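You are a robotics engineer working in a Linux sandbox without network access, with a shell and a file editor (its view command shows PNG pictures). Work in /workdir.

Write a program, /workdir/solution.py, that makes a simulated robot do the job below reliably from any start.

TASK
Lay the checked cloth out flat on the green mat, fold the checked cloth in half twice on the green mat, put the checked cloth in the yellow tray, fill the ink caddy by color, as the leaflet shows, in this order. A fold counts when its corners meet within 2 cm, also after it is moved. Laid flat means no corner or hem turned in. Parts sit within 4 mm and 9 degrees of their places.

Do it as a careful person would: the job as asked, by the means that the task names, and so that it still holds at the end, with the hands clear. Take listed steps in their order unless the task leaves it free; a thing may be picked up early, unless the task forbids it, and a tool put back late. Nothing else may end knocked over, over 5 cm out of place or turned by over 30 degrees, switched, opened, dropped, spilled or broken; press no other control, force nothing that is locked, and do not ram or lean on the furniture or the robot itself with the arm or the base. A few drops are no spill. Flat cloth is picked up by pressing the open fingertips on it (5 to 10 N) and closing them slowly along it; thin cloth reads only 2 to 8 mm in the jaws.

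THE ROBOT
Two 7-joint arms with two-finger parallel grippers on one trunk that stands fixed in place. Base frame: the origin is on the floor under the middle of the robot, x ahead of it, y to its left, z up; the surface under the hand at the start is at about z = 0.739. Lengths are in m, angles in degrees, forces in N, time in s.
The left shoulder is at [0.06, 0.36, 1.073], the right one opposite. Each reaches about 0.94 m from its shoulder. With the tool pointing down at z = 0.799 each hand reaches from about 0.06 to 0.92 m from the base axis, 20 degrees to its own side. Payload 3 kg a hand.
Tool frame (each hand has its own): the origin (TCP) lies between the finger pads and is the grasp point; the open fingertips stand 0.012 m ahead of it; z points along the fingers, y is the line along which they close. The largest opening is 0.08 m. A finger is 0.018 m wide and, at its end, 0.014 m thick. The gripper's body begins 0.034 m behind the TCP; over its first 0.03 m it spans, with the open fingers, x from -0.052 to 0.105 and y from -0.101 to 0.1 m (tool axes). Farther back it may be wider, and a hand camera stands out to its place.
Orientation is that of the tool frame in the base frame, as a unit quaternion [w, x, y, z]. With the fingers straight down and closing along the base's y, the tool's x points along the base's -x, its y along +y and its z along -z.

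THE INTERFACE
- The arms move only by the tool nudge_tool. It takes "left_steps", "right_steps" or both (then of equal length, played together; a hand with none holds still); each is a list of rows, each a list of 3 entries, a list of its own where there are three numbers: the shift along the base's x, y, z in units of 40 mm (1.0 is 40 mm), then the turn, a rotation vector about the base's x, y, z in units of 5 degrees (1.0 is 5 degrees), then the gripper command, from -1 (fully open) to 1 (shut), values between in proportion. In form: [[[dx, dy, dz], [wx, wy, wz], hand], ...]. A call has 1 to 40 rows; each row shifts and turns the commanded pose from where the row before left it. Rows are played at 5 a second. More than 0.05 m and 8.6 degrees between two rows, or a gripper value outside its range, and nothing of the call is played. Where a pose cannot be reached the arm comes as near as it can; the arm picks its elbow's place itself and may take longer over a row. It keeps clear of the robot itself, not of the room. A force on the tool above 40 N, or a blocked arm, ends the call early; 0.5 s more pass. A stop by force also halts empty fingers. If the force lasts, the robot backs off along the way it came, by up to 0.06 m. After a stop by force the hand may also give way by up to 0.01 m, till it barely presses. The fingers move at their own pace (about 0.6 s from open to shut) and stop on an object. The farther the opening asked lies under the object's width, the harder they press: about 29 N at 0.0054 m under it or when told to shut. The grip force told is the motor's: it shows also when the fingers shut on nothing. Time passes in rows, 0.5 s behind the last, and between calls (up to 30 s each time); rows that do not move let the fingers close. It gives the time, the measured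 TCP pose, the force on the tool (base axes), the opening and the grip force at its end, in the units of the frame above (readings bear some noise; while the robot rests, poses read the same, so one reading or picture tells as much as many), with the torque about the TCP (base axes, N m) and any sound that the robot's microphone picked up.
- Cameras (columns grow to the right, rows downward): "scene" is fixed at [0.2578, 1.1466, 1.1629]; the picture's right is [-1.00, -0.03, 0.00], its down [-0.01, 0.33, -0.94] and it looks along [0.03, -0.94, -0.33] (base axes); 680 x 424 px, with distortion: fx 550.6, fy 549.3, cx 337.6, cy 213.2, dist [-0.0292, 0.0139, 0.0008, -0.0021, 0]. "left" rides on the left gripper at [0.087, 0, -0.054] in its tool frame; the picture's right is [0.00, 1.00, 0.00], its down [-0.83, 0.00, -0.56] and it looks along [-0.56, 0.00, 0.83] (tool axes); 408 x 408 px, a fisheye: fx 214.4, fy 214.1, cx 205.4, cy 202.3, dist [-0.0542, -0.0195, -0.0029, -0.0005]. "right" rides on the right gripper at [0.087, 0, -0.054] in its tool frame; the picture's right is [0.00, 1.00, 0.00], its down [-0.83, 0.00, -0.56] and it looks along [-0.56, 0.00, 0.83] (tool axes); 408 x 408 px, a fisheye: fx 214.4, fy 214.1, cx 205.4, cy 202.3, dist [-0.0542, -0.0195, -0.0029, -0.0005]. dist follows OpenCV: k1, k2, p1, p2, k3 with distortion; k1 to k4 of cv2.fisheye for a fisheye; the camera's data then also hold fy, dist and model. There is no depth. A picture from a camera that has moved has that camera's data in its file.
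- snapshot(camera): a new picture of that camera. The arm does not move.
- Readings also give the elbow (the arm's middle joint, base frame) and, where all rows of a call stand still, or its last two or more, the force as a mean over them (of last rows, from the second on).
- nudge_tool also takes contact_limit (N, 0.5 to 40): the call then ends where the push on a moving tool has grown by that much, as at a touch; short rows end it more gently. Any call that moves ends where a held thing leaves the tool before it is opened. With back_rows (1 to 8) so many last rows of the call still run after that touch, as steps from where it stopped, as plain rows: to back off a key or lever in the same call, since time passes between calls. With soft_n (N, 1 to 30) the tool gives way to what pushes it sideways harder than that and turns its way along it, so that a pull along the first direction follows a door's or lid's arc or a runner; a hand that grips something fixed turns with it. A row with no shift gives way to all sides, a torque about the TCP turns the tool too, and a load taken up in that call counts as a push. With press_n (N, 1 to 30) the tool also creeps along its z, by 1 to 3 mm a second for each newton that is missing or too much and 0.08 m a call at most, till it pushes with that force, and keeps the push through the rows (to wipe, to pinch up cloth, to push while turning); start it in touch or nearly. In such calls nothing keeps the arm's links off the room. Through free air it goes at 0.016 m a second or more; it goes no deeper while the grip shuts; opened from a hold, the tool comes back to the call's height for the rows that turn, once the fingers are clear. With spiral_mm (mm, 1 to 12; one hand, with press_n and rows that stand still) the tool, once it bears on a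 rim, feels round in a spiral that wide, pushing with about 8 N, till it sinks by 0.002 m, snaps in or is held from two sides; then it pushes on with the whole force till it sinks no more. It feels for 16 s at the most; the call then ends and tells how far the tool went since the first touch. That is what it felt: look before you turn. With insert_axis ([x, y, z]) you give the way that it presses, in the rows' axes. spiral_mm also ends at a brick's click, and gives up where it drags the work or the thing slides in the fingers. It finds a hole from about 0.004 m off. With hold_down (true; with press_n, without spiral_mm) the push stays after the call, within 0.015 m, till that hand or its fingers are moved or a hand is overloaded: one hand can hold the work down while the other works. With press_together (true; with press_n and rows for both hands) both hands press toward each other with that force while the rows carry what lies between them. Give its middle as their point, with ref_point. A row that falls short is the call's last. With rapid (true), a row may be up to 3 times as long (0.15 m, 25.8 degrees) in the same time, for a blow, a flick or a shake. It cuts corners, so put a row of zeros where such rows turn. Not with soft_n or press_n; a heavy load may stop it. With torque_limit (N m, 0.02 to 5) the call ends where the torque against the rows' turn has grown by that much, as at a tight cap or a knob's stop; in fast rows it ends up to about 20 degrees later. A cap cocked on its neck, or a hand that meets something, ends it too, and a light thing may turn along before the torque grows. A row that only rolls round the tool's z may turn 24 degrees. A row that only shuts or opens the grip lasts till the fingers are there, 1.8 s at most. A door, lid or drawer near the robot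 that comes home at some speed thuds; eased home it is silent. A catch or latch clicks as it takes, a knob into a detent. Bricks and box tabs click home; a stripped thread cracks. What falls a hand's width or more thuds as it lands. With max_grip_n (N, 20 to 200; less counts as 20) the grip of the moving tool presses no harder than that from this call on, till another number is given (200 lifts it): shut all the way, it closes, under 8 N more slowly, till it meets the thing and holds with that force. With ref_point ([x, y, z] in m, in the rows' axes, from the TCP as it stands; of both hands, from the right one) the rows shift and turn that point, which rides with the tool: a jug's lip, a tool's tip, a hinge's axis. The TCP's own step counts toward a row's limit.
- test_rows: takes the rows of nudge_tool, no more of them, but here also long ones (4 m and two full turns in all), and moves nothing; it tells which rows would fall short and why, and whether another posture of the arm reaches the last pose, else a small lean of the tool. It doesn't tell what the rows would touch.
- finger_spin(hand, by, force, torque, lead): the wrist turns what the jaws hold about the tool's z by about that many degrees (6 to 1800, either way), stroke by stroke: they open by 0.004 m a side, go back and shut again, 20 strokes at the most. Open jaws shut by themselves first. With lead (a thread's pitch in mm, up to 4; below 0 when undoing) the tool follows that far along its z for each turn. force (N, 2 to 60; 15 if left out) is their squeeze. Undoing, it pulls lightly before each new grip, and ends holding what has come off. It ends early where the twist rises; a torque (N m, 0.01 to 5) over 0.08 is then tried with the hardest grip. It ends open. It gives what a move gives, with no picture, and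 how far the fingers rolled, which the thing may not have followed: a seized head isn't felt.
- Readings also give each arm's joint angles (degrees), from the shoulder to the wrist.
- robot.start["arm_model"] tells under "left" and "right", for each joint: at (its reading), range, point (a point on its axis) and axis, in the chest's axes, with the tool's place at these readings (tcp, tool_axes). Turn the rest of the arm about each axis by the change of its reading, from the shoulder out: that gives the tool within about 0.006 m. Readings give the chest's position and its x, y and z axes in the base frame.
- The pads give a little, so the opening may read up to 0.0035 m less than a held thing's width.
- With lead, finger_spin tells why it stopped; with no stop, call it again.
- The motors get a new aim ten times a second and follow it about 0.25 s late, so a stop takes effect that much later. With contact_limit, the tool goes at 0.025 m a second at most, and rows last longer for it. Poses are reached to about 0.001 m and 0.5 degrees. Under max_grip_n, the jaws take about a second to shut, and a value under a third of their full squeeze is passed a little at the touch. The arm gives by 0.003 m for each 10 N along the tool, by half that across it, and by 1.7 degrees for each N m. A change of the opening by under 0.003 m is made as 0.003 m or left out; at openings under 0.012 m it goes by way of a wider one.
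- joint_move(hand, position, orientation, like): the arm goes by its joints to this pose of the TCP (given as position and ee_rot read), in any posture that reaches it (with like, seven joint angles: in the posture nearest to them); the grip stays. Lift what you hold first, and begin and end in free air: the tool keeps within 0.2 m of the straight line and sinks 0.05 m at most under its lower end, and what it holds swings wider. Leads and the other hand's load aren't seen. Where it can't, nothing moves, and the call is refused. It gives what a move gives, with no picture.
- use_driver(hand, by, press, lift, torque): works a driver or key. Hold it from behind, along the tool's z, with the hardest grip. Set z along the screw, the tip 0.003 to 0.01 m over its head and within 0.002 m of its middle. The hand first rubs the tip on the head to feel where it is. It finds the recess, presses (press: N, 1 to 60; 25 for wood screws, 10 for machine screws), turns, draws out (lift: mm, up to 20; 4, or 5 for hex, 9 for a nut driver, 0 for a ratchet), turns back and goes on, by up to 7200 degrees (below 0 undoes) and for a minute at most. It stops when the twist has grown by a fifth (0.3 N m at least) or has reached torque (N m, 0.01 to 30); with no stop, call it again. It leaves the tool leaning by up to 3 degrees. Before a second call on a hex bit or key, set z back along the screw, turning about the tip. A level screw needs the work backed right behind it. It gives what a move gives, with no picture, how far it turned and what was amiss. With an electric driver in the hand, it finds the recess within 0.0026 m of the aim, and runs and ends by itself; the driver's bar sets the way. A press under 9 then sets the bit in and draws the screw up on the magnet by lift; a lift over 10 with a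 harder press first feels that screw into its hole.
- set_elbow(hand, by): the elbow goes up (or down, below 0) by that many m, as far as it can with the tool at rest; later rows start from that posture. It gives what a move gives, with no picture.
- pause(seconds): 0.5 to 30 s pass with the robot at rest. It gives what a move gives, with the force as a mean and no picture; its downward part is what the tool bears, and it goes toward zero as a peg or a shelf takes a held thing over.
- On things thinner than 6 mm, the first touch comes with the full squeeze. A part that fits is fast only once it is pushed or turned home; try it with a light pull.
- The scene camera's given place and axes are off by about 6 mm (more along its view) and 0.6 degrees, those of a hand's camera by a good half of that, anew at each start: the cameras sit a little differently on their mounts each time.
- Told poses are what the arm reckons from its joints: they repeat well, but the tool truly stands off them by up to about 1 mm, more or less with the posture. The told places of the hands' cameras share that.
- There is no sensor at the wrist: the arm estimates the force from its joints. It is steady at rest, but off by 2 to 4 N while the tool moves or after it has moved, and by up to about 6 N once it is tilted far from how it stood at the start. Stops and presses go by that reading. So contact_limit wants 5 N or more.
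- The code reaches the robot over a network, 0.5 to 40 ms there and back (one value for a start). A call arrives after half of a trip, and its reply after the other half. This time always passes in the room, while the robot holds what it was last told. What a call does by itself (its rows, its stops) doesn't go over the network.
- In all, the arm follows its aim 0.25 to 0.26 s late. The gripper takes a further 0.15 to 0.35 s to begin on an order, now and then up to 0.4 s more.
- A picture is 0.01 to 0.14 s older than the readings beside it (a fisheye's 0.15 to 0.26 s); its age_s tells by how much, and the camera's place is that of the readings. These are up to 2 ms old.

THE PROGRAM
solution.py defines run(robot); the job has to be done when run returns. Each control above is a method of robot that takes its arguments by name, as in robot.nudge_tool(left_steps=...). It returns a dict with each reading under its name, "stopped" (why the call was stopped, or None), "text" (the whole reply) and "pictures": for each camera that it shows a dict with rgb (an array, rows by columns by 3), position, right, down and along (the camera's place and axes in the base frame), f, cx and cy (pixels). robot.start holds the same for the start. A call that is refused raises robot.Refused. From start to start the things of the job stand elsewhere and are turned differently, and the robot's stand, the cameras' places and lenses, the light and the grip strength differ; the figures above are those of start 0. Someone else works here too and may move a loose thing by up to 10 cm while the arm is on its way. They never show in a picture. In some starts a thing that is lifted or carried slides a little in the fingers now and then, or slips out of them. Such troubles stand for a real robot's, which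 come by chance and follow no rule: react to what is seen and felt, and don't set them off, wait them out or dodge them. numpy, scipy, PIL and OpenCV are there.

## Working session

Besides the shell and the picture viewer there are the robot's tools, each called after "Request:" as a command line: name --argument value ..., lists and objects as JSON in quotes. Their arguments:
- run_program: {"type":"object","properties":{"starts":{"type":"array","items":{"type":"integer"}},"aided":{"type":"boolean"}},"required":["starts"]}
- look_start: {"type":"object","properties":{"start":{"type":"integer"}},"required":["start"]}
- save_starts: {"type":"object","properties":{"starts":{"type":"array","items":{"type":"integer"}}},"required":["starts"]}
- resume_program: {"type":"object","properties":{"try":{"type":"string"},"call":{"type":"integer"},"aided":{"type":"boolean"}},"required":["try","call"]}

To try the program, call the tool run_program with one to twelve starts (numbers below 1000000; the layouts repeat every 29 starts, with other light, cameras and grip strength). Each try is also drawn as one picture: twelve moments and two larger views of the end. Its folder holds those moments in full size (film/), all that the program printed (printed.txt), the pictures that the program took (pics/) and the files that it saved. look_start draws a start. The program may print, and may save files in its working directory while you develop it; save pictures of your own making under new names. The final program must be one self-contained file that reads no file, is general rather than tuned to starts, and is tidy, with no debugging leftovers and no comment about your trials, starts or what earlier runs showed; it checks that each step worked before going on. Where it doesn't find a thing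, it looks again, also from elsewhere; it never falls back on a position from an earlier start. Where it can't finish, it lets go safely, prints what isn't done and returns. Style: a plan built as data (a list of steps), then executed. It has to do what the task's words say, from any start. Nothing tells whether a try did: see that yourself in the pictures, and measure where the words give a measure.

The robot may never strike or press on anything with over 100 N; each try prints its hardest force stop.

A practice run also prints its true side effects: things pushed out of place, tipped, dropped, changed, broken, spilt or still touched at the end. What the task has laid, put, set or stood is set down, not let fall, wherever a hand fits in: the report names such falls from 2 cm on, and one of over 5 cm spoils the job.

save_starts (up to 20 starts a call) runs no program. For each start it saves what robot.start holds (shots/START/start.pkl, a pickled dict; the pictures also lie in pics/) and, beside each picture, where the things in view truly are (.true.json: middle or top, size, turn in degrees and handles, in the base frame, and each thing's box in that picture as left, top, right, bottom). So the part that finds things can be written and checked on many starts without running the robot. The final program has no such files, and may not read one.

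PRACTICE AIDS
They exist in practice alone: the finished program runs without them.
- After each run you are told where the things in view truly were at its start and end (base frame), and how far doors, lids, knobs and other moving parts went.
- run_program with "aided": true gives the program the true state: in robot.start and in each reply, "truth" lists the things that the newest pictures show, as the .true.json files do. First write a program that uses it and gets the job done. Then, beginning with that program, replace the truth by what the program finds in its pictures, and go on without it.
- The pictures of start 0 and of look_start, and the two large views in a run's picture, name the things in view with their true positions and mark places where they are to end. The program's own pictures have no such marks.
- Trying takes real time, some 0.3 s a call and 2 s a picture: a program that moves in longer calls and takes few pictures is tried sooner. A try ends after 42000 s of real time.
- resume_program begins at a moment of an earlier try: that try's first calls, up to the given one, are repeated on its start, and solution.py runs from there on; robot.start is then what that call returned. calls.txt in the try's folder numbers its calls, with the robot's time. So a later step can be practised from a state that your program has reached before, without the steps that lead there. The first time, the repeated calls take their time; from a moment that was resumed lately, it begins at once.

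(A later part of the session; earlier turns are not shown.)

Request:
run_program --starts '[238,259,250,251,253,254,255,256,257,258]' --aided true

```text
start 238: the program ran to its end; ended at 137 s after 93 calls; force stops 0; side effects: none; picture: runs/126_start238/film.png
truly, at the start (base frame, m): checked cloth middle [0.413, 0.317, 0.746], its own corners [[0.307, 0.489, 0.702], [0.297, 0.188, 0.68], [0.542, 0.164, 0.745], [0.566, 0.449, 0.773]], 85% lying open; green mat top [0.51, -0.068, 0.746], turned -91.0 degrees; yellow tray top [0.618, 0.305, 0.748], turned -87.0 degrees; pink ink cube middle [0.368, -0.371, 0.755], turned -98.0 degrees; pink dauber middle [0.376, -0.446, 0.77], turned -134.0 degrees; pink ink refill middle [0.33, -0.445, 0.774], turned -1.0 degrees; yellow ink cube middle [0.348, -0.503, 0.755], turned -151.0 degrees; yellow dauber middle [0.419, -0.314, 0.77], turned 52.0 degrees; yellow ink refill middle [0.481, -0.384, 0.774], turned -70.0 degrees; blue ink cube middle [0.358, -0.312, 0.755], turned -106.0 degrees; blue dauber middle [0.421, -0.389, 0.77], turned -96.0 degrees; blue ink refill middle [0.466, -0.461, 0.774], turned -135.0 degrees; oak ink caddy middle [0.6, -0.395, 0.755], turned -91.0 degrees; ink caddy leaflet middle [0.859, -0.218, 0.877], turned -87.0 degrees; yellow tray middle [0.618, 0.305, 0.758], turned -87.0 degrees
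truly, at the end (base frame, m): checked cloth middle [0.39, 0.233, 0.735], its own corners [[0.297, 0.376, 0.659], [0.301, 0.077, 0.674], [0.537, 0.104, 0.747], [0.504, 0.394, 0.771]], 75% lying open; green mat top [0.51, -0.068, 0.746], turned -91.0 degrees; yellow tray top [0.618, 0.305, 0.748], turned -87.0 degrees; pink ink cube middle [0.368, -0.371, 0.755], turned -98.0 degrees; pink dauber middle [0.376, -0.446, 0.77], turned -134.0 degrees; pink ink refill middle [0.33, -0.445, 0.774], turned -1.0 degrees; yellow ink cube middle [0.348, -0.503, 0.755], turned -151.0 degrees; yellow dauber middle [0.419, -0.314, 0.77], turned 52.0 degrees; yellow ink refill middle [0.481, -0.384, 0.774], turned -70.0 degrees; blue ink cube middle [0.358, -0.312, 0.755], turned -106.0 degrees; blue dauber middle [0.421, -0.389, 0.77], turned -96.0 degrees; blue ink refill middle [0.466, -0.461, 0.774], turned -135.0 degrees; folded blue baby t-shirt middle [0.461, 0.46, 0.766]; folded blue baby t-shirt middle [0.509, 0.513, 0.754]; oak ink caddy middle [0.6, -0.395, 0.755], turned -91.0 degrees; yellow tray middle [0.618, 0.305, 0.758], turned -87.0 degrees
Trouble: the cloth is caught in the laundry
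Trouble: the cloth is caught in the laundry
Trouble: the cloth is caught in the laundry
Trouble: the cloth is caught in the laundry
Trouble: the cloth is caught in the laundry
Trouble: the cloth is caught in the laundry
Not done: lay the cloth out flat on the mat
Not done: fold the cloth in half
Not done: fold the cloth in half again
Not done: put the cloth in the tray
Not done: fill the ink caddy by colour

start 259: the program ran to its end; ended at 108 s after 81 calls; force stops 0; side effects: none; picture: runs/126_start259/film.png
truly, at the start (base frame, m): checked cloth middle [0.368, 0.375, 0.742], its own corners [[0.249, 0.534, 0.694], [0.27, 0.235, 0.673], [0.504, 0.224, 0.759], [0.505, 0.52, 0.773]], 84% lying open; green mat top [0.503, 0.004, 0.744], turned -86.0 degrees; yellow tray top [0.578, 0.362, 0.746], turned -82.0 degrees; pink ink cube middle [0.365, -0.332, 0.753], turned -92.0 degrees; pink dauber middle [0.48, -0.395, 0.768], turned 132.0 degrees; pink ink refill middle [0.43, -0.412, 0.772], turned -156.0 degrees; yellow ink cube middle [0.369, -0.382, 0.753], turned -85.0 degrees; yellow dauber middle [0.466, -0.258, 0.768], turned 137.0 degrees; yellow ink refill middle [0.507, -0.309, 0.772], turned 1.0 degrees; blue ink cube middle [0.377, -0.279, 0.753], turned 12.0 degrees; blue dauber middle [0.444, -0.32, 0.768], turned -63.0 degrees; blue ink refill middle [0.386, -0.23, 0.772], turned 88.0 degrees; yellow tray middle [0.578, 0.362, 0.756], turned -82.0 degrees; oak ink caddy middle [0.622, -0.314, 0.753], turned -86.0 degrees; folded blue baby t-shirt middle [0.46, 0.597, 0.771]
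truly, at the end (base frame, m): checked cloth middle [0.341, 0.293, 0.728], its own corners [[0.254, 0.418, 0.62], [0.28, 0.122, 0.664], [0.502, 0.179, 0.745], [0.436, 0.46, 0.755]], 74% lying open; green mat top [0.503, 0.004, 0.744], turned -86.0 degrees; yellow tray top [0.578, 0.362, 0.746], turned -82.0 degrees; pink ink cube middle [0.365, -0.332, 0.753], turned -92.0 degrees; pink dauber middle [0.48, -0.395, 0.768], turned 132.0 degrees; pink ink refill middle [0.43, -0.412, 0.772], turned -156.0 degrees; yellow ink cube middle [0.369, -0.382, 0.753], turned -85.0 degrees; yellow dauber middle [0.466, -0.258, 0.768], turned 137.0 degrees; yellow ink refill middle [0.507, -0.309, 0.772], turned 1.0 degrees; blue ink cube middle [0.377, -0.279, 0.753], turned 12.0 degrees; blue dauber middle [0.444, -0.32, 0.768], turned -63.0 degrees; blue ink refill middle [0.386, -0.23, 0.772], turned 88.0 degrees; folded blue baby t-shirt middle [0.427, 0.54, 0.766]; folded blue baby t-shirt middle [0.452, 0.587, 0.751]; yellow tray middle [0.578, 0.362, 0.756], turned -82.0 degrees; oak ink caddy middle [0.622, -0.314, 0.753], turned -86.0 degrees
Trouble: the cloth is caught in the laundry
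Trouble: the cloth is caught in the laundry
Trouble: the cloth is caught in the laundry
Trouble: the cloth is caught in the laundry
Trouble: the cloth is caught in the laundry
Trouble: the cloth is caught in the laundry
Not done: lay the cloth out flat on the mat
Not done: fold the cloth in half
Not done: fold the cloth in half again
Not done: put the cloth in the tray
Not done: fill the ink caddy by colour

start 250: the program ran to its end; ended at 666 s after 416 calls; force stops 0; side effects: none; picture: runs/126_start250/film.png
truly, at the start (base frame, m): checked cloth middle [0.402, 0.341, 0.739], its own corners [[0.304, 0.513, 0.691], [0.287, 0.213, 0.673], [0.525, 0.173, 0.747], [0.561, 0.474, 0.745]], 86% lying open; green mat top [0.49, -0.018, 0.746], turned -94.0 degrees; yellow tray top [0.739, 0.285, 0.748], turned -105.0 degrees; pink ink cube middle [0.317, -0.32, 0.755], turned -167.0 degrees; pink dauber middle [0.365, -0.232, 0.77], turned 2.0 degrees; pink ink refill middle [0.343, -0.429, 0.774], turned 74.0 degrees; yellow ink cube middle [0.448, -0.288, 0.755], turned -172.0 degrees; yellow dauber middle [0.381, -0.31, 0.77], turned -135.0 degrees; yellow ink refill middle [0.448, -0.377, 0.774], turned -102.0 degrees; blue ink cube middle [0.3, -0.253, 0.755], turned -158.0 degrees; blue dauber middle [0.395, -0.398, 0.77], turned 164.0 degrees; blue ink refill middle [0.512, -0.458, 0.774], turned 164.0 degrees; yellow tray middle [0.739, 0.285, 0.758], turned -105.0 degrees; oak ink caddy middle [0.565, -0.349, 0.755], turned -94.0 degrees; ink caddy leaflet middle [0.804, -0.226, 0.877], turned -87.0 degrees; folded blue baby t-shirt middle [0.525, 0.575, 0.773]
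truly, at the end (base frame, m): checked cloth middle [0.74, 0.287, 0.758], its own corners [[0.653, 0.245, 0.749], [0.66, 0.241, 0.755], [0.659, 0.241, 0.753], [0.664, 0.246, 0.751]], 20% lying open; green mat top [0.49, -0.018, 0.746], turned -94.0 degrees; yellow tray top [0.739, 0.285, 0.748], turned -105.0 degrees; pink ink cube middle [0.517, -0.29, 0.768], turned -6.0 degrees; pink dauber middle [0.572, -0.295, 0.783], turned 61.0 degrees; pink ink refill middle [0.621, -0.299, 0.787], turned -46.0 degrees; yellow ink cube middle [0.513, -0.344, 0.768], turned 175.0 degrees; yellow dauber middle [0.566, -0.349, 0.783], turned 0.0 degrees; yellow ink refill middle [0.615, -0.353, 0.787], turned -133.0 degrees; blue ink cube middle [0.507, -0.396, 0.768], turned -6.0 degrees; blue dauber middle [0.562, -0.403, 0.783], turned 166.0 degrees; blue ink refill middle [0.611, -0.407, 0.787], turned 73.0 degrees; oak ink caddy middle [0.563, -0.349, 0.755], turned -95.0 degrees; folded blue baby t-shirt middle [0.525, 0.575, 0.773]; folded blue baby t-shirt middle [0.519, 0.57, 0.754]
Trouble: the pink refill is not in the fingers as it should be

start 251: the program ran to its end; ended at 583 s after 359 calls; force stops 0; side effects: none; picture: runs/126_start251/film.png
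truly, at the start (base frame, m): checked cloth middle [0.389, 0.404, 0.744], its own corners [[0.286, 0.56, 0.686], [0.273, 0.258, 0.694], [0.531, 0.252, 0.752], [0.532, 0.555, 0.749]], 89% lying open; green mat top [0.485, 0.057, 0.75], turned -92.0 degrees; yellow tray top [0.645, 0.421, 0.752], turned -88.0 degrees; pink ink cube middle [0.44, -0.372, 0.759], turned -151.0 degrees; pink dauber middle [0.382, -0.353, 0.774], turned 102.0 degrees; pink ink refill middle [0.371, -0.18, 0.778], turned -151.0 degrees; yellow ink cube middle [0.309, -0.357, 0.759], turned 65.0 degrees; yellow dauber middle [0.334, -0.242, 0.774], turned -70.0 degrees; yellow ink refill middle [0.452, -0.316, 0.778], turned -88.0 degrees; blue ink cube middle [0.437, -0.196, 0.759], turned -20.0 degrees; blue dauber middle [0.405, -0.256, 0.774], turned 17.0 degrees; blue ink refill middle [0.323, -0.295, 0.778], turned -94.0 degrees; oak ink caddy middle [0.571, -0.271, 0.759], turned -92.0 degrees; ink caddy leaflet middle [0.82, -0.124, 0.881], turned -91.0 degrees; yellow tray middle [0.645, 0.421, 0.762], turned -88.0 degrees
truly, at the end (base frame, m): checked cloth middle [0.642, 0.43, 0.762], its own corners [[0.576, 0.361, 0.753], [0.579, 0.362, 0.758], [0.58, 0.353, 0.756], [0.579, 0.368, 0.755]], 21% lying open; green mat top [0.485, 0.057, 0.75], turned -92.0 degrees; yellow tray top [0.645, 0.421, 0.752], turned -88.0 degrees; pink ink cube middle [0.52, -0.215, 0.772], turned 177.0 degrees; pink dauber middle [0.576, -0.218, 0.787], turned -17.0 degrees; pink ink refill middle [0.625, -0.22, 0.791], turned -152.0 degrees; yellow ink cube middle [0.519, -0.27, 0.772], turned -92.0 degrees; yellow dauber middle [0.574, -0.271, 0.787], turned 34.0 degrees; yellow ink refill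 middle [0.623, -0.274, 0.791], turned -178.0 degrees; blue ink cube middle [0.516, -0.322, 0.772], turned -2.0 degrees; blue dauber middle [0.571, -0.325, 0.787], turned 17.0 degrees; blue ink refill middle [0.621, -0.328, 0.791], turned -125.0 degrees; folded blue baby t-shirt middle [0.502, 0.651, 0.777]; folded blue baby t-shirt middle [0.496, 0.645, 0.758]; oak ink caddy middle [0.569, -0.271, 0.759], turned -92.0 degrees; yellow tray middle [0.645, 0.421, 0.762], turned -88.0 degrees

start 253: the program ran to its end; ended at 668 s after 436 calls; force stops 0; side effects: none; picture: runs/126_start253/film.png
truly, at the start (base frame, m): checked cloth middle [0.543, 0.29, 0.733], its own corners [[0.421, 0.447, 0.688], [0.453, 0.148, 0.663], [0.688, 0.141, 0.741], [0.682, 0.444, 0.739]], 86% lying open; green mat top [0.689, -0.038, 0.74], turned -84.0 degrees; yellow tray top [0.803, 0.347, 0.742], turned -79.0 degrees; pink ink cube middle [0.617, -0.372, 0.749], turned 69.0 degrees; pink dauber middle [0.617, -0.454, 0.764], turned -104.0 degrees; pink ink refill middle [0.689, -0.276, 0.768], turned 115.0 degrees; yellow ink cube middle [0.558, -0.44, 0.749], turned 121.0 degrees; yellow dauber middle [0.616, -0.315, 0.764], turned -88.0 degrees; yellow ink refill middle [0.688, -0.375, 0.768], turned -133.0 degrees; blue ink cube middle [0.547, -0.345, 0.749], turned 36.0 degrees; blue dauber middle [0.618, -0.265, 0.764], turned 33.0 degrees; blue ink refill middle [0.699, -0.437, 0.768], turned -38.0 degrees; yellow tray middle [0.803, 0.347, 0.752], turned -79.0 degrees; oak ink caddy middle [0.817, -0.351, 0.749], turned -84.0 degrees
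truly, at the end (base frame, m): checked cloth middle [0.798, 0.356, 0.752], its own corners [[0.743, 0.278, 0.743], [0.746, 0.279, 0.749], [0.748, 0.273, 0.746], [0.749, 0.284, 0.745]], 21% lying open; green mat top [0.689, -0.038, 0.74], turned -84.0 degrees; yellow tray top [0.803, 0.347, 0.742], turned -79.0 degrees; pink ink cube middle [0.761, -0.301, 0.762], turned 96.0 degrees; pink dauber middle [0.815, -0.297, 0.777], turned -105.0 degrees; pink ink refill middle [0.864, -0.292, 0.781], turned -146.0 degrees; yellow ink cube middle [0.766, -0.354, 0.762], turned 95.0 degrees; yellow dauber middle [0.82, -0.35, 0.777], turned -133.0 degrees; yellow ink refill middle [0.869, -0.345, 0.781], turned 91.0 degrees; blue ink cube middle [0.77, -0.409, 0.762], turned 5.0 degrees; blue dauber middle [0.826, -0.403, 0.777], turned -14.0 degrees; blue ink refill middle [0.875, -0.398, 0.781], turned -125.0 degrees; folded blue baby t-shirt middle [0.625, 0.554, 0.767]; folded blue baby t-shirt middle [0.62, 0.547, 0.748]
Trouble: the pink refill is not in the fingers as it should be

start 254: the program ran to its end; ended at 625 s after 406 calls; force stops 0; side effects: none; picture: runs/126_start254/film.png
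truly, at the start (base frame, m): checked cloth middle [0.555, 0.382, 0.74], its own corners [[0.46, 0.546, 0.683], [0.44, 0.245, 0.683], [0.686, 0.223, 0.746], [0.701, 0.505, 0.785]], 84% lying open; green mat top [0.638, -0.007, 0.747], turned -94.0 degrees; yellow tray top [0.858, 0.319, 0.749], turned -96.0 degrees; pink ink cube middle [0.549, -0.447, 0.755], turned -91.0 degrees; pink dauber middle [0.523, -0.394, 0.771], turned -88.0 degrees; pink ink refill middle [0.522, -0.336, 0.775], turned 89.0 degrees; yellow ink cube middle [0.47, -0.362, 0.755], turned -87.0 degrees; yellow dauber middle [0.472, -0.306, 0.771], turned 57.0 degrees; yellow ink refill middle [0.589, -0.343, 0.775], turned 35.0 degrees; blue ink cube middle [0.468, -0.233, 0.755], turned 143.0 degrees; blue dauber middle [0.531, -0.281, 0.771], turned 110.0 degrees; blue ink refill middle [0.58, -0.226, 0.775], turned -64.0 degrees; oak ink caddy middle [0.711, -0.338, 0.756], turned -94.0 degrees; yellow tray middle [0.858, 0.319, 0.759], turned -96.0 degrees
truly, at the end (base frame, m): checked cloth middle [0.855, 0.323, 0.758], its own corners [[0.779, 0.259, 0.75], [0.785, 0.267, 0.757], [0.784, 0.261, 0.758], [0.788, 0.268, 0.752]], 22% lying open; green mat top [0.638, -0.007, 0.747], turned -94.0 degrees; yellow tray top [0.858, 0.319, 0.749], turned -96.0 degrees; pink ink cube middle [0.661, -0.284, 0.768], turned -94.0 degrees; pink dauber middle [0.716, -0.288, 0.784], turned -87.0 degrees; pink ink refill middle [0.765, -0.29, 0.788], turned 29.0 degrees; yellow ink cube middle [0.657, -0.338, 0.768], turned -93.0 degrees; yellow dauber middle [0.713, -0.341, 0.784], turned 12.0 degrees; yellow ink refill middle [0.762, -0.344, 0.788], turned 36.0 degrees; blue ink cube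 middle [0.654, -0.392, 0.768], turned 176.0 degrees; blue dauber middle [0.709, -0.395, 0.784], turned 112.0 degrees; blue ink refill middle [0.76, -0.398, 0.788], turned -64.0 degrees; folded blue baby t-shirt middle [0.677, 0.586, 0.773]; folded blue baby t-shirt middle [0.671, 0.58, 0.754]; oak ink caddy middle [0.709, -0.341, 0.756], turned -94.0 degrees

start 255: the program ran to its end; ended at 679 s after 447 calls; force stops 0; side effects: none; picture: runs/126_start255/film.png
truly, at the start (base frame, m): checked cloth middle [0.569, 0.365, 0.735], its own corners [[0.473, 0.538, 0.688], [0.459, 0.238, 0.665], [0.692, 0.203, 0.744], [0.729, 0.493, 0.74]], 84% lying open; green mat top [0.659, 0.003, 0.741], turned -94.0 degrees; yellow tray top [0.811, 0.342, 0.743], turned -112.0 degrees; pink ink cube middle [0.482, -0.318, 0.75], turned -151.0 degrees; pink dauber middle [0.555, -0.312, 0.765], turned -165.0 degrees; pink ink refill middle [0.604, -0.219, 0.769], turned -169.0 degrees; yellow ink cube middle [0.606, -0.39, 0.75], turned 59.0 degrees; yellow dauber middle [0.571, -0.264, 0.765], turned -89.0 degrees; yellow ink refill middle [0.615, -0.311, 0.769], turned -88.0 degrees; blue ink cube middle [0.485, -0.254, 0.75], turned -158.0 degrees; blue dauber middle [0.452, -0.39, 0.765], turned 48.0 degrees; blue ink refill middle [0.532, -0.364, 0.769], turned 153.0 degrees; yellow tray middle [0.811, 0.342, 0.753], turned -112.0 degrees; oak ink caddy middle [0.735, -0.327, 0.75], turned -94.0 degrees
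truly, at the end (base frame, m): checked cloth middle [0.81, 0.344, 0.75], its own corners [[0.716, 0.297, 0.744], [0.722, 0.309, 0.753], [0.722, 0.305, 0.752], [0.725, 0.299, 0.746]], 27% lying open; green mat top [0.659, 0.003, 0.741], turned -94.0 degrees; yellow tray top [0.811, 0.342, 0.743], turned -112.0 degrees; pink ink cube middle [0.69, -0.276, 0.763], turned -94.0 degrees; yellow ink cube middle [0.687, -0.33, 0.763], turned 86.0 degrees; yellow dauber middle [0.742, -0.333, 0.778], turned -45.0 degrees; yellow ink refill middle [0.791, -0.337, 0.782], turned -86.0 degrees; blue ink cube middle [0.683, -0.383, 0.763], turned 175.0 degrees; blue dauber middle [0.737, -0.387, 0.778], turned 46.0 degrees; blue ink refill middle [0.786, -0.391, 0.782], turned 123.0 degrees; folded blue baby t-shirt middle [0.692, 0.597, 0.768]; folded blue baby t-shirt middle [0.686, 0.591, 0.749]
Trouble: the blue refill is not in the fingers as it should be
Trouble: the yellow refill is not in the fingers as it should be

start 256: the program ran to its end; ended at 741 s after 405 calls; force stops 0; side effects: none; picture: runs/126_start256/film.png
truly, at the start (base frame, m): checked cloth middle [0.474, 0.545, 0.732], its own corners [[0.362, 0.702, 0.679], [0.363, 0.402, 0.676], [0.615, 0.395, 0.736], [0.613, 0.676, 0.775]], 86% lying open; green mat top [0.578, 0.161, 0.737], turned -90.0 degrees; yellow tray top [0.745, 0.515, 0.739], turned -67.0 degrees; pink ink cube middle [0.438, -0.167, 0.745], turned 47.0 degrees; pink dauber middle [0.504, -0.212, 0.761], turned -37.0 degrees; pink ink refill middle [0.557, -0.242, 0.765], turned -138.0 degrees; yellow ink cube middle [0.428, -0.227, 0.745], turned -90.0 degrees; yellow dauber middle [0.471,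 -0.086, 0.761], turned -54.0 degrees; yellow ink refill middle [0.442, -0.27, 0.765], turned -177.0 degrees; blue ink cube middle [0.412, -0.095, 0.745], turned 92.0 degrees; blue dauber middle [0.528, -0.151, 0.761], turned 28.0 degrees; blue ink refill middle [0.49, -0.262, 0.765], turned 158.0 degrees; oak ink caddy middle [0.673, -0.164, 0.746], turned -90.0 degrees; ink caddy leaflet middle [0.892, -0.029, 0.868], turned -94.0 degrees
truly, at the end (base frame, m): checked cloth middle [0.511, 0.322, 0.748], its own corners [[0.551, 0.276, 0.757], [0.533, 0.374, 0.759], [0.586, 0.256, 0.739], [0.441, 0.204, 0.747]], 30% lying open; green mat top [0.578, 0.161, 0.737], turned -90.0 degrees; yellow tray top [0.745, 0.515, 0.739], turned -67.0 degrees; pink ink cube middle [0.438, -0.167, 0.745], turned 47.0 degrees; pink dauber middle [0.504, -0.212, 0.761], turned -37.0 degrees; pink ink refill middle [0.557, -0.242, 0.765], turned -138.0 degrees; yellow ink cube middle [0.428, -0.227, 0.745], turned -90.0 degrees; yellow dauber middle [0.471, -0.086, 0.761], turned -54.0 degrees; yellow ink refill middle [0.442, -0.27, 0.765], turned -177.0 degrees; blue ink cube middle [0.412, -0.095, 0.745], turned 92.0 degrees; blue dauber middle [0.528, -0.151, 0.761], turned 28.0 degrees; blue ink refill middle [0.49, -0.262, 0.765], turned 158.0 degrees; folded blue baby t-shirt middle [0.578, 0.756, 0.764]; folded blue baby t-shirt middle [0.573, 0.75, 0.744]; oak ink caddy middle [0.673, -0.164, 0.746], turned -90.0 degrees
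Trouble: the cloth does not open out
Trouble: a hand cannot reach its goal
Trouble: a hand cannot reach its goal
Trouble: the fingers get no hold of the cloth
Trouble: a hand cannot reach its goal
Not done: lay the cloth out flat on the mat
Not done: fold the cloth in half
Not done: fold the cloth in half again
Not done: put the cloth in the tray
Not done: fill the ink caddy by colour

start 257: the program ran to its end; ended at 594 s after 389 calls; force stops 0; side effects: none; picture: runs/126_start257/film.png
truly, at the start (base frame, m): checked cloth middle [0.455, 0.471, 0.741], its own corners [[0.358, 0.631, 0.682], [0.341, 0.33, 0.685], [0.593, 0.323, 0.746], [0.601, 0.614, 0.754]], 81% lying open; green mat top [0.543, 0.116, 0.745], turned -93.0 degrees; yellow tray top [0.679, 0.477, 0.747], turned -96.0 degrees; pink ink cube middle [0.466, -0.245, 0.754], turned 39.0 degrees; pink dauber middle [0.475, -0.303, 0.769], turned 162.0 degrees; pink ink refill middle [0.508, -0.152, 0.773], turned -44.0 degrees; yellow ink cube middle [0.407, -0.191, 0.754], turned -12.0 degrees; yellow dauber middle [0.457, -0.103, 0.769], turned -129.0 degrees; yellow ink refill middle [0.461, -0.165, 0.773], turned -160.0 degrees; blue ink cube middle [0.38, -0.128, 0.754], turned 27.0 degrees; blue dauber middle [0.381, -0.25, 0.769], turned 158.0 degrees; blue ink refill middle [0.578, -0.114, 0.767], turned -75.0 degrees; yellow tray middle [0.679, 0.477, 0.757], turned -96.0 degrees; oak ink caddy middle [0.621, -0.214, 0.754], turned -93.0 degrees; folded blue baby t-shirt middle [0.575, 0.71, 0.772]; folded blue baby t-shirt middle [0.569, 0.704, 0.753]
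truly, at the end (base frame, m): checked cloth middle [0.682, 0.483, 0.755], its own corners [[0.603, 0.423, 0.748], [0.603, 0.424, 0.756], [0.604, 0.417, 0.754], [0.61, 0.428, 0.75]], 27% lying open; green mat top [0.543, 0.116, 0.745], turned -93.0 degrees; yellow tray top [0.679, 0.477, 0.747], turned -96.0 degrees; pink ink cube middle [0.572, -0.157, 0.767], turned -3.0 degrees; pink dauber middle [0.627, -0.161, 0.782], turned 164.0 degrees; pink ink refill middle [0.676, -0.164, 0.786], turned -59.0 degrees; yellow ink cube middle [0.57, -0.212, 0.767], turned -4.0 degrees; yellow dauber middle [0.624, -0.215, 0.782], turned -84.0 degrees; yellow ink refill middle [0.673, -0.217, 0.786], turned 155.0 degrees; blue ink cube middle [0.566, -0.266, 0.767], turned -4.0 degrees; blue dauber middle [0.62, -0.269, 0.782], turned 158.0 degrees; blue ink refill middle [0.67, -0.271, 0.786], turned -65.0 degrees; folded blue baby t-shirt middle [0.575, 0.71, 0.772]; folded blue baby t-shirt middle [0.569, 0.704, 0.753]; oak ink caddy middle [0.62, -0.214, 0.754], turned -94.0 degrees; yellow tray middle [0.679, 0.477, 0.757], turned -96.0 degrees

start 258: the program ran to its end; ended at 779 s after 553 calls; force stops 0; side effects: none; picture: runs/126_start258/film.png
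truly, at the start (base frame, m): checked cloth middle [0.394, 0.458, 0.737], its own corners [[0.274, 0.605, 0.68], [0.306, 0.305, 0.676], [0.548, 0.322, 0.747], [0.519, 0.623, 0.745]], 85% lying open; green mat top [0.545, 0.117, 0.746], turned -84.0 degrees; yellow tray top [0.726, 0.465, 0.748], turned -116.0 degrees; pink ink cube middle [0.457, -0.342, 0.754], turned -34.0 degrees; pink dauber middle [0.512, -0.288, 0.77], turned -55.0 degrees; pink ink refill middle [0.548, -0.208, 0.774], turned -167.0 degrees; yellow ink cube middle [0.426, -0.269, 0.754], turned -28.0 degrees; yellow dauber middle [0.499, -0.143, 0.77], turned -63.0 degrees; yellow ink refill middle [0.551, -0.151, 0.774], turned 86.0 degrees; blue ink cube middle [0.422, -0.158, 0.754], turned 155.0 degrees; blue dauber middle [0.508, -0.227, 0.77], turned -87.0 degrees; blue ink refill middle [0.566, -0.264, 0.774], turned 89.0 degrees; oak ink caddy middle [0.677, -0.196, 0.755], turned -84.0 degrees; yellow tray middle [0.726, 0.465, 0.758], turned -116.0 degrees; ink caddy leaflet middle [0.917, 0.018, 0.876], turned -92.0 degrees
truly, at the end (base frame, m): checked cloth middle [0.725, 0.474, 0.757], its own corners [[0.638, 0.443, 0.75], [0.634, 0.451, 0.754], [0.634, 0.441, 0.756], [0.642, 0.446, 0.752]], 23% lying open; green mat top [0.545, 0.117, 0.746], turned -84.0 degrees; yellow tray top [0.726, 0.465, 0.748], turned -116.0 degrees; pink ink cube middle [0.621, -0.151, 0.767], turned 4.0 degrees; pink dauber middle [0.678, -0.146, 0.783], turned -105.0 degrees; pink ink refill middle [0.728, -0.142, 0.787], turned 170.0 degrees; yellow ink cube middle [0.625, -0.204, 0.767], turned 4.0 degrees; yellow dauber middle [0.681, -0.2, 0.783], turned -65.0 degrees; yellow ink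 refill middle [0.731, -0.196, 0.787], turned 84.0 degrees; blue ink cube middle [0.631, -0.257, 0.767], turned -176.0 degrees; blue dauber middle [0.685, -0.254, 0.783], turned -44.0 degrees; blue ink refill middle [0.735, -0.249, 0.787], turned 132.0 degrees; folded blue baby t-shirt middle [0.477, 0.707, 0.772]; folded blue baby t-shirt middle [0.472, 0.7, 0.753]; oak ink caddy middle [0.677, -0.2, 0.755], turned -86.0 degrees; yellow tray middle [0.726, 0.465, 0.758], turned -116.0 degrees
Trouble: the pink refill is not in the fingers as it should be
Trouble: the pink dauber is no longer where it was
Trouble: the pink dauber is not in the fingers as it should be
```

```bash
cd /workdir && ls runs/126_start256 | head -80 && cat runs/126_start256/log.txt | head -60; wc -l src/*.py
```

```text
calls.txt
film
film.png
log.txt
moves.txt
pics
printed.txt
snap001_l_survey.find_mat.pkl
snap002_r_survey.find_mat.pkl
snap003_r__sv.survey.pkl
snap004_r__sv.survey.pkl
snap005_r__sv.survey.pkl
snap006_r__sv.survey.pkl
snap007_l__sv.survey.pkl
snap008_l__sv.survey.pkl
snap009_l__sv.survey.pkl
snap010_l__sv.survey.pkl
snap011_l_survey.find_edge.pkl
snap012_l_find.look.pkl
snap013_s_slide.pkl
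snap014_l_find.look.pkl
snap015_l_find.look.pkl
snap016_s_slide.pkl
snap017_l_find.look.pkl
snap018_l_look_at_mat.look.pkl
snap019_l_look_at_mat.look.pkl
snap020_s_slide.pkl
snap021_l_look_at_mat.look.pkl
snap022_l_look_at_mat.look.pkl
snap023_l_look_at_mat.look.pkl
snap024_l_look_at_mat.look.pkl
snap025_l_attempt.fold_once.pkl
snap026_r_attempt.fold_once.pkl
snap027_s_pinch.pkl
snap028_s_let_go.pkl
snap029_s_pat.pkl
snap030_l_look_at_folded.look.pkl
snap031_l_look_at_folded.look.pkl
snap032_l_look_at_folded.look.pkl
snap033_l_look_at_folded.look.pkl
snap034_s_slide.pkl
snap035_l_over_edge.look.pkl
snap036_s_take_overhang.pkl
snap037_l_fold_again._t.pkl
snap038_s_fold_again.pkl
snap039_l_look_at_folded.look.pkl
snap040_l_look_at_folded.look.pkl
snap041_l_look_at_folded.look.pkl
snap042_l_look_at_mat.look.pkl
snap043_l_look_at_mat.look.pkl
snap044_l_find.look.pkl
snap045_l_find.look.pkl
snap046_l_spread.take_tip.pkl
snap047_s_pinch.pkl
snap048_r_spread.take_tip.pkl
snap049_s_pinch.pkl
snap050_s_let_go.pkl
snap051_l_spread.take_tip.pkl
snap052_s_pinch.pkl
snap053_s_let_go.pkl
snap054_r_spread.take_tip.pkl
snap055_s_pinch.pkl
snap056_s_let_go.pkl
snap057_l_spread.take_tip.pkl
snap058_s_pinch.pkl
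snap059_s_let_go.pkl
snap060_r_spread.take_tip.pkl
snap061_s_pinch.pkl
snap062_s_let_go.pkl
snap063_l_look_at_mat.look.pkl
snap064_l_look_at_mat.look.pkl
snap065_l_find.look.pkl
snap066_l_find.look.pkl
snap067_l_spread.take_tip.pkl
snap068_s_pinch.pkl
snap069_r_spread.take_tip.pkl
snap070_s_pinch.pkl
snap071_s_let_go.pkl
snap072_l_look_at_mat.look.pkl
snap073_l_look_at_mat.look.pkl
survey Rect(centre=array([0.5774, 0.1611]), size=array([0.3645, 0.4045]), yaw=np.float64(-0.4927579655093292)) 0.7359 {'left': array([-0.0042, -0.0033,  0.0025, -0.0047, -0.0005, -0.001 ]), 'right': array([-0.0014, -0.0031, -0.0038, -0.0057,  0.0042,  0.0128])} {'name': 'green mat', 'top': [0.578, 0.161, 0.737], 'size': [0.41, 0.37], 'yaw': -90.0}
>> Done: find the mat and the table's edge
   sight [12] at [-75,381] size [220,291] yaw 0.1 area 0.72 gaps [4,1,4,3]
56 c37 #13 slide sides [226, 287, 253, 300] top 8 0.75
   sight [14] at [-96,290] size [192,287] yaw 11.5 area 0.60 gaps [11,33,0,3]
   sight [15] at [-96,290] size [192,288] yaw 11.6 area 0.60 gaps [11,34,1,1]
81 c53 #16 slide sides [282, 299, 299, 302] top 8 0.99
   sight [17] at [-56,16] size [261,294] yaw 5.1 area 0.85 gaps [9,17,0,1]
   sight [18, 19] at [-56,14] size [262,293] yaw 5.6 area 0.85 gaps [7,18,0,1]
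102 c69 #20 slide sides [303, 299, 300, 302] top 6 1.0
   sight [21, 22] at [5,31] size [299,296] yaw -1.3 area 0.98 gaps [4,6,3,0]
>> Done: lay the cloth out flat on the mat
   sight [23, 24] at [5,31] size [300,297] yaw -1.5 area 0.99 gaps [6,5,3,1]
   sight [25] at [4,48] size [299,260] yaw -1.1 area 0.82 gaps [4,7,46,45]
   sight [26] at [6,-10] size [300,211] yaw -2.1 area 0.72 gaps [16,9,2,2]
139 c92 #27 pinch 2.2 2.2 sides [265, 302, 248, 301] top 26 0.87
151 c98 #28 let_go HALF [[5,7,-3],[-26,32,0]] top 19 0.49
169 c105 #29 pat HALF [[6,7,-3],[-25,32,0]] top 19 0.49
   sight [30, 31] at [-56,29] size [146,293] yaw -0.3 area 0.47 gaps [2,4,8,10]
>> Done: fold the cloth in half
   hold left -90 0 -0.06 -34
   sight [32, 33] at [-56,28] size [146,293] yaw -0.5 area 0.47 gaps [2,5,8,9]
192 c121 #34 slide HALF [[8,-4,-3],[22,26,15]] top 19 0.5
   sight [35] at [-59,-55] size [253,148] yaw 1.2 area 0.41 gaps [5,9,9,1]
   follow [-1,3] 1.2
210 c134 #36 take_overhang 2.0 HALF [[7,-5,-3],[32,22,-14]] top 25 0.5
   tilt 30
223 c139 #38 fold_again sides [9, 250, 204, 39] top 28 0.37
   sight [39] at [-42,-55] size [217,145] yaw 1.4 area 0.33 gaps [5,39,3,2]
   sight [40, 41] at [-44,-55] size [225,144] yaw 1.1 area 0.33 gaps [5,51,2,2]
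   sight [42, 43] at [-45,-54] size [228,148] yaw 1.0 area 0.35 gaps [5,52,1,2]
   sight [44] at [-46,-55] size [227,148] yaw 1.1 area 0.35 gaps [4,52,1,2]
   sight [45] at [-45,-54] size [228,147] yaw 1.1 area 0.34 gaps [5,50,2,3]
   sight [46] at [-45,-55] size [221,143] yaw 1.0 area 0.33 gaps [5,48,1,3]
257 c162 #47 pinch 3.9 sides [9, 246, 201, 39] top 37 0.35
   sight [48] at [-72,126] size [135,239] yaw 13.9 area 0.32 gaps [27,38,50,13]
293 c175 #49 pinch 3.6 2.5 sides [168, 106, 125, 164] top 48 0.35
296 c178 #50 let_go 2.5 sides [168, 140, 156, 164] top 48 0.37
   sight [51] at [-39,25] size [145,264] yaw -6.0 area 0.38 gaps [1,46,46,19]
329 c193 #52 pinch 4.5 2.5 sides [175, 125, 169, 258] top 51 0.41
332 c196 #53 let_go 4.5 sides [203, 125, 169, 283] top 46 0.45
   sight [54] at [-20,141] size [251,163] yaw -38.7 area 0.42 gaps [50,17,2,30]
366 c211 #55 pinch 4.5 2.5 sides [172, 176, 196, 251] top 53 0.47
368 c214 #56 let_go 2.5 sides [173, 212, 232, 251] top 35 0.49
   sight [57] at [-40,17] size [135,273] yaw 2.3 area 0.38 gaps [38,8,50,15]
401 c228 #58 pinch 4.8 2.5 sides [204, 76, 47, 249] top 44 0.38
404 c231 #59 let_go 4.5 sides [219, 76, 47, 270] top 40 0.41
   sight [60] at [-68,136] size [102,186] yaw -35.9 area 0.20 gaps [2,29,27,12]
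442 c246 #61 pinch 4.5 3.1 sides [163, 162, 141, 130] top 47 0.32
444 c249 #62 let_go 3.1 sides [161, 179, 154, 130] top 33 0.35
>> Trouble: the cloth does not open out
   sight [63, 64] at [-58,188] size [114,264] yaw -19.0 area 0.32 gaps [43,8,6,22]
   sight [65] at [-60,191] size [117,265] yaw -18.4 area 0.34 gaps [43,7,5,21]
   sight [66] at [-58,188] size [116,268] yaw -19.4 area 0.34 gaps [43,3,8,23]
   sight [67] at [-58,186] size [113,260] yaw -19.8 area 0.32 gaps [42,3,8,23]
477 c272 #68 pinch 7.0 sides [177, 160, 133, 147] top 35 0.34
   sight [69] at [-70,157] size [235,111] yaw 37.7 area 0.26 gaps [15,47,6,4]
514 c286 #70 pinch 7.0 3.9 sides [225, 171, 164, 173] top 44 0.36
517 c289 #71 let_go 3.9 sides [227, 182, 177, 172] top 40 0.38
   !! 518.6 lift.move.glide right hand out of reach, approached as far as the arm can: row 7 (row 7: the arm would meet the other arm; sho
    34 src/00_head.py
   172 src/10_geometry.py
    76 src/20_camera.py
   140 src/30_arms.py
   261 src/40_table.py
   119 src/50_sight.py
   171 src/60_cloth.py
   100 src/63_heap.py
   265 src/66_steps.py
   327 src/70_parts.py
   474 src/80_caddy.py
    58 src/90_plan.py
  2197 total
```

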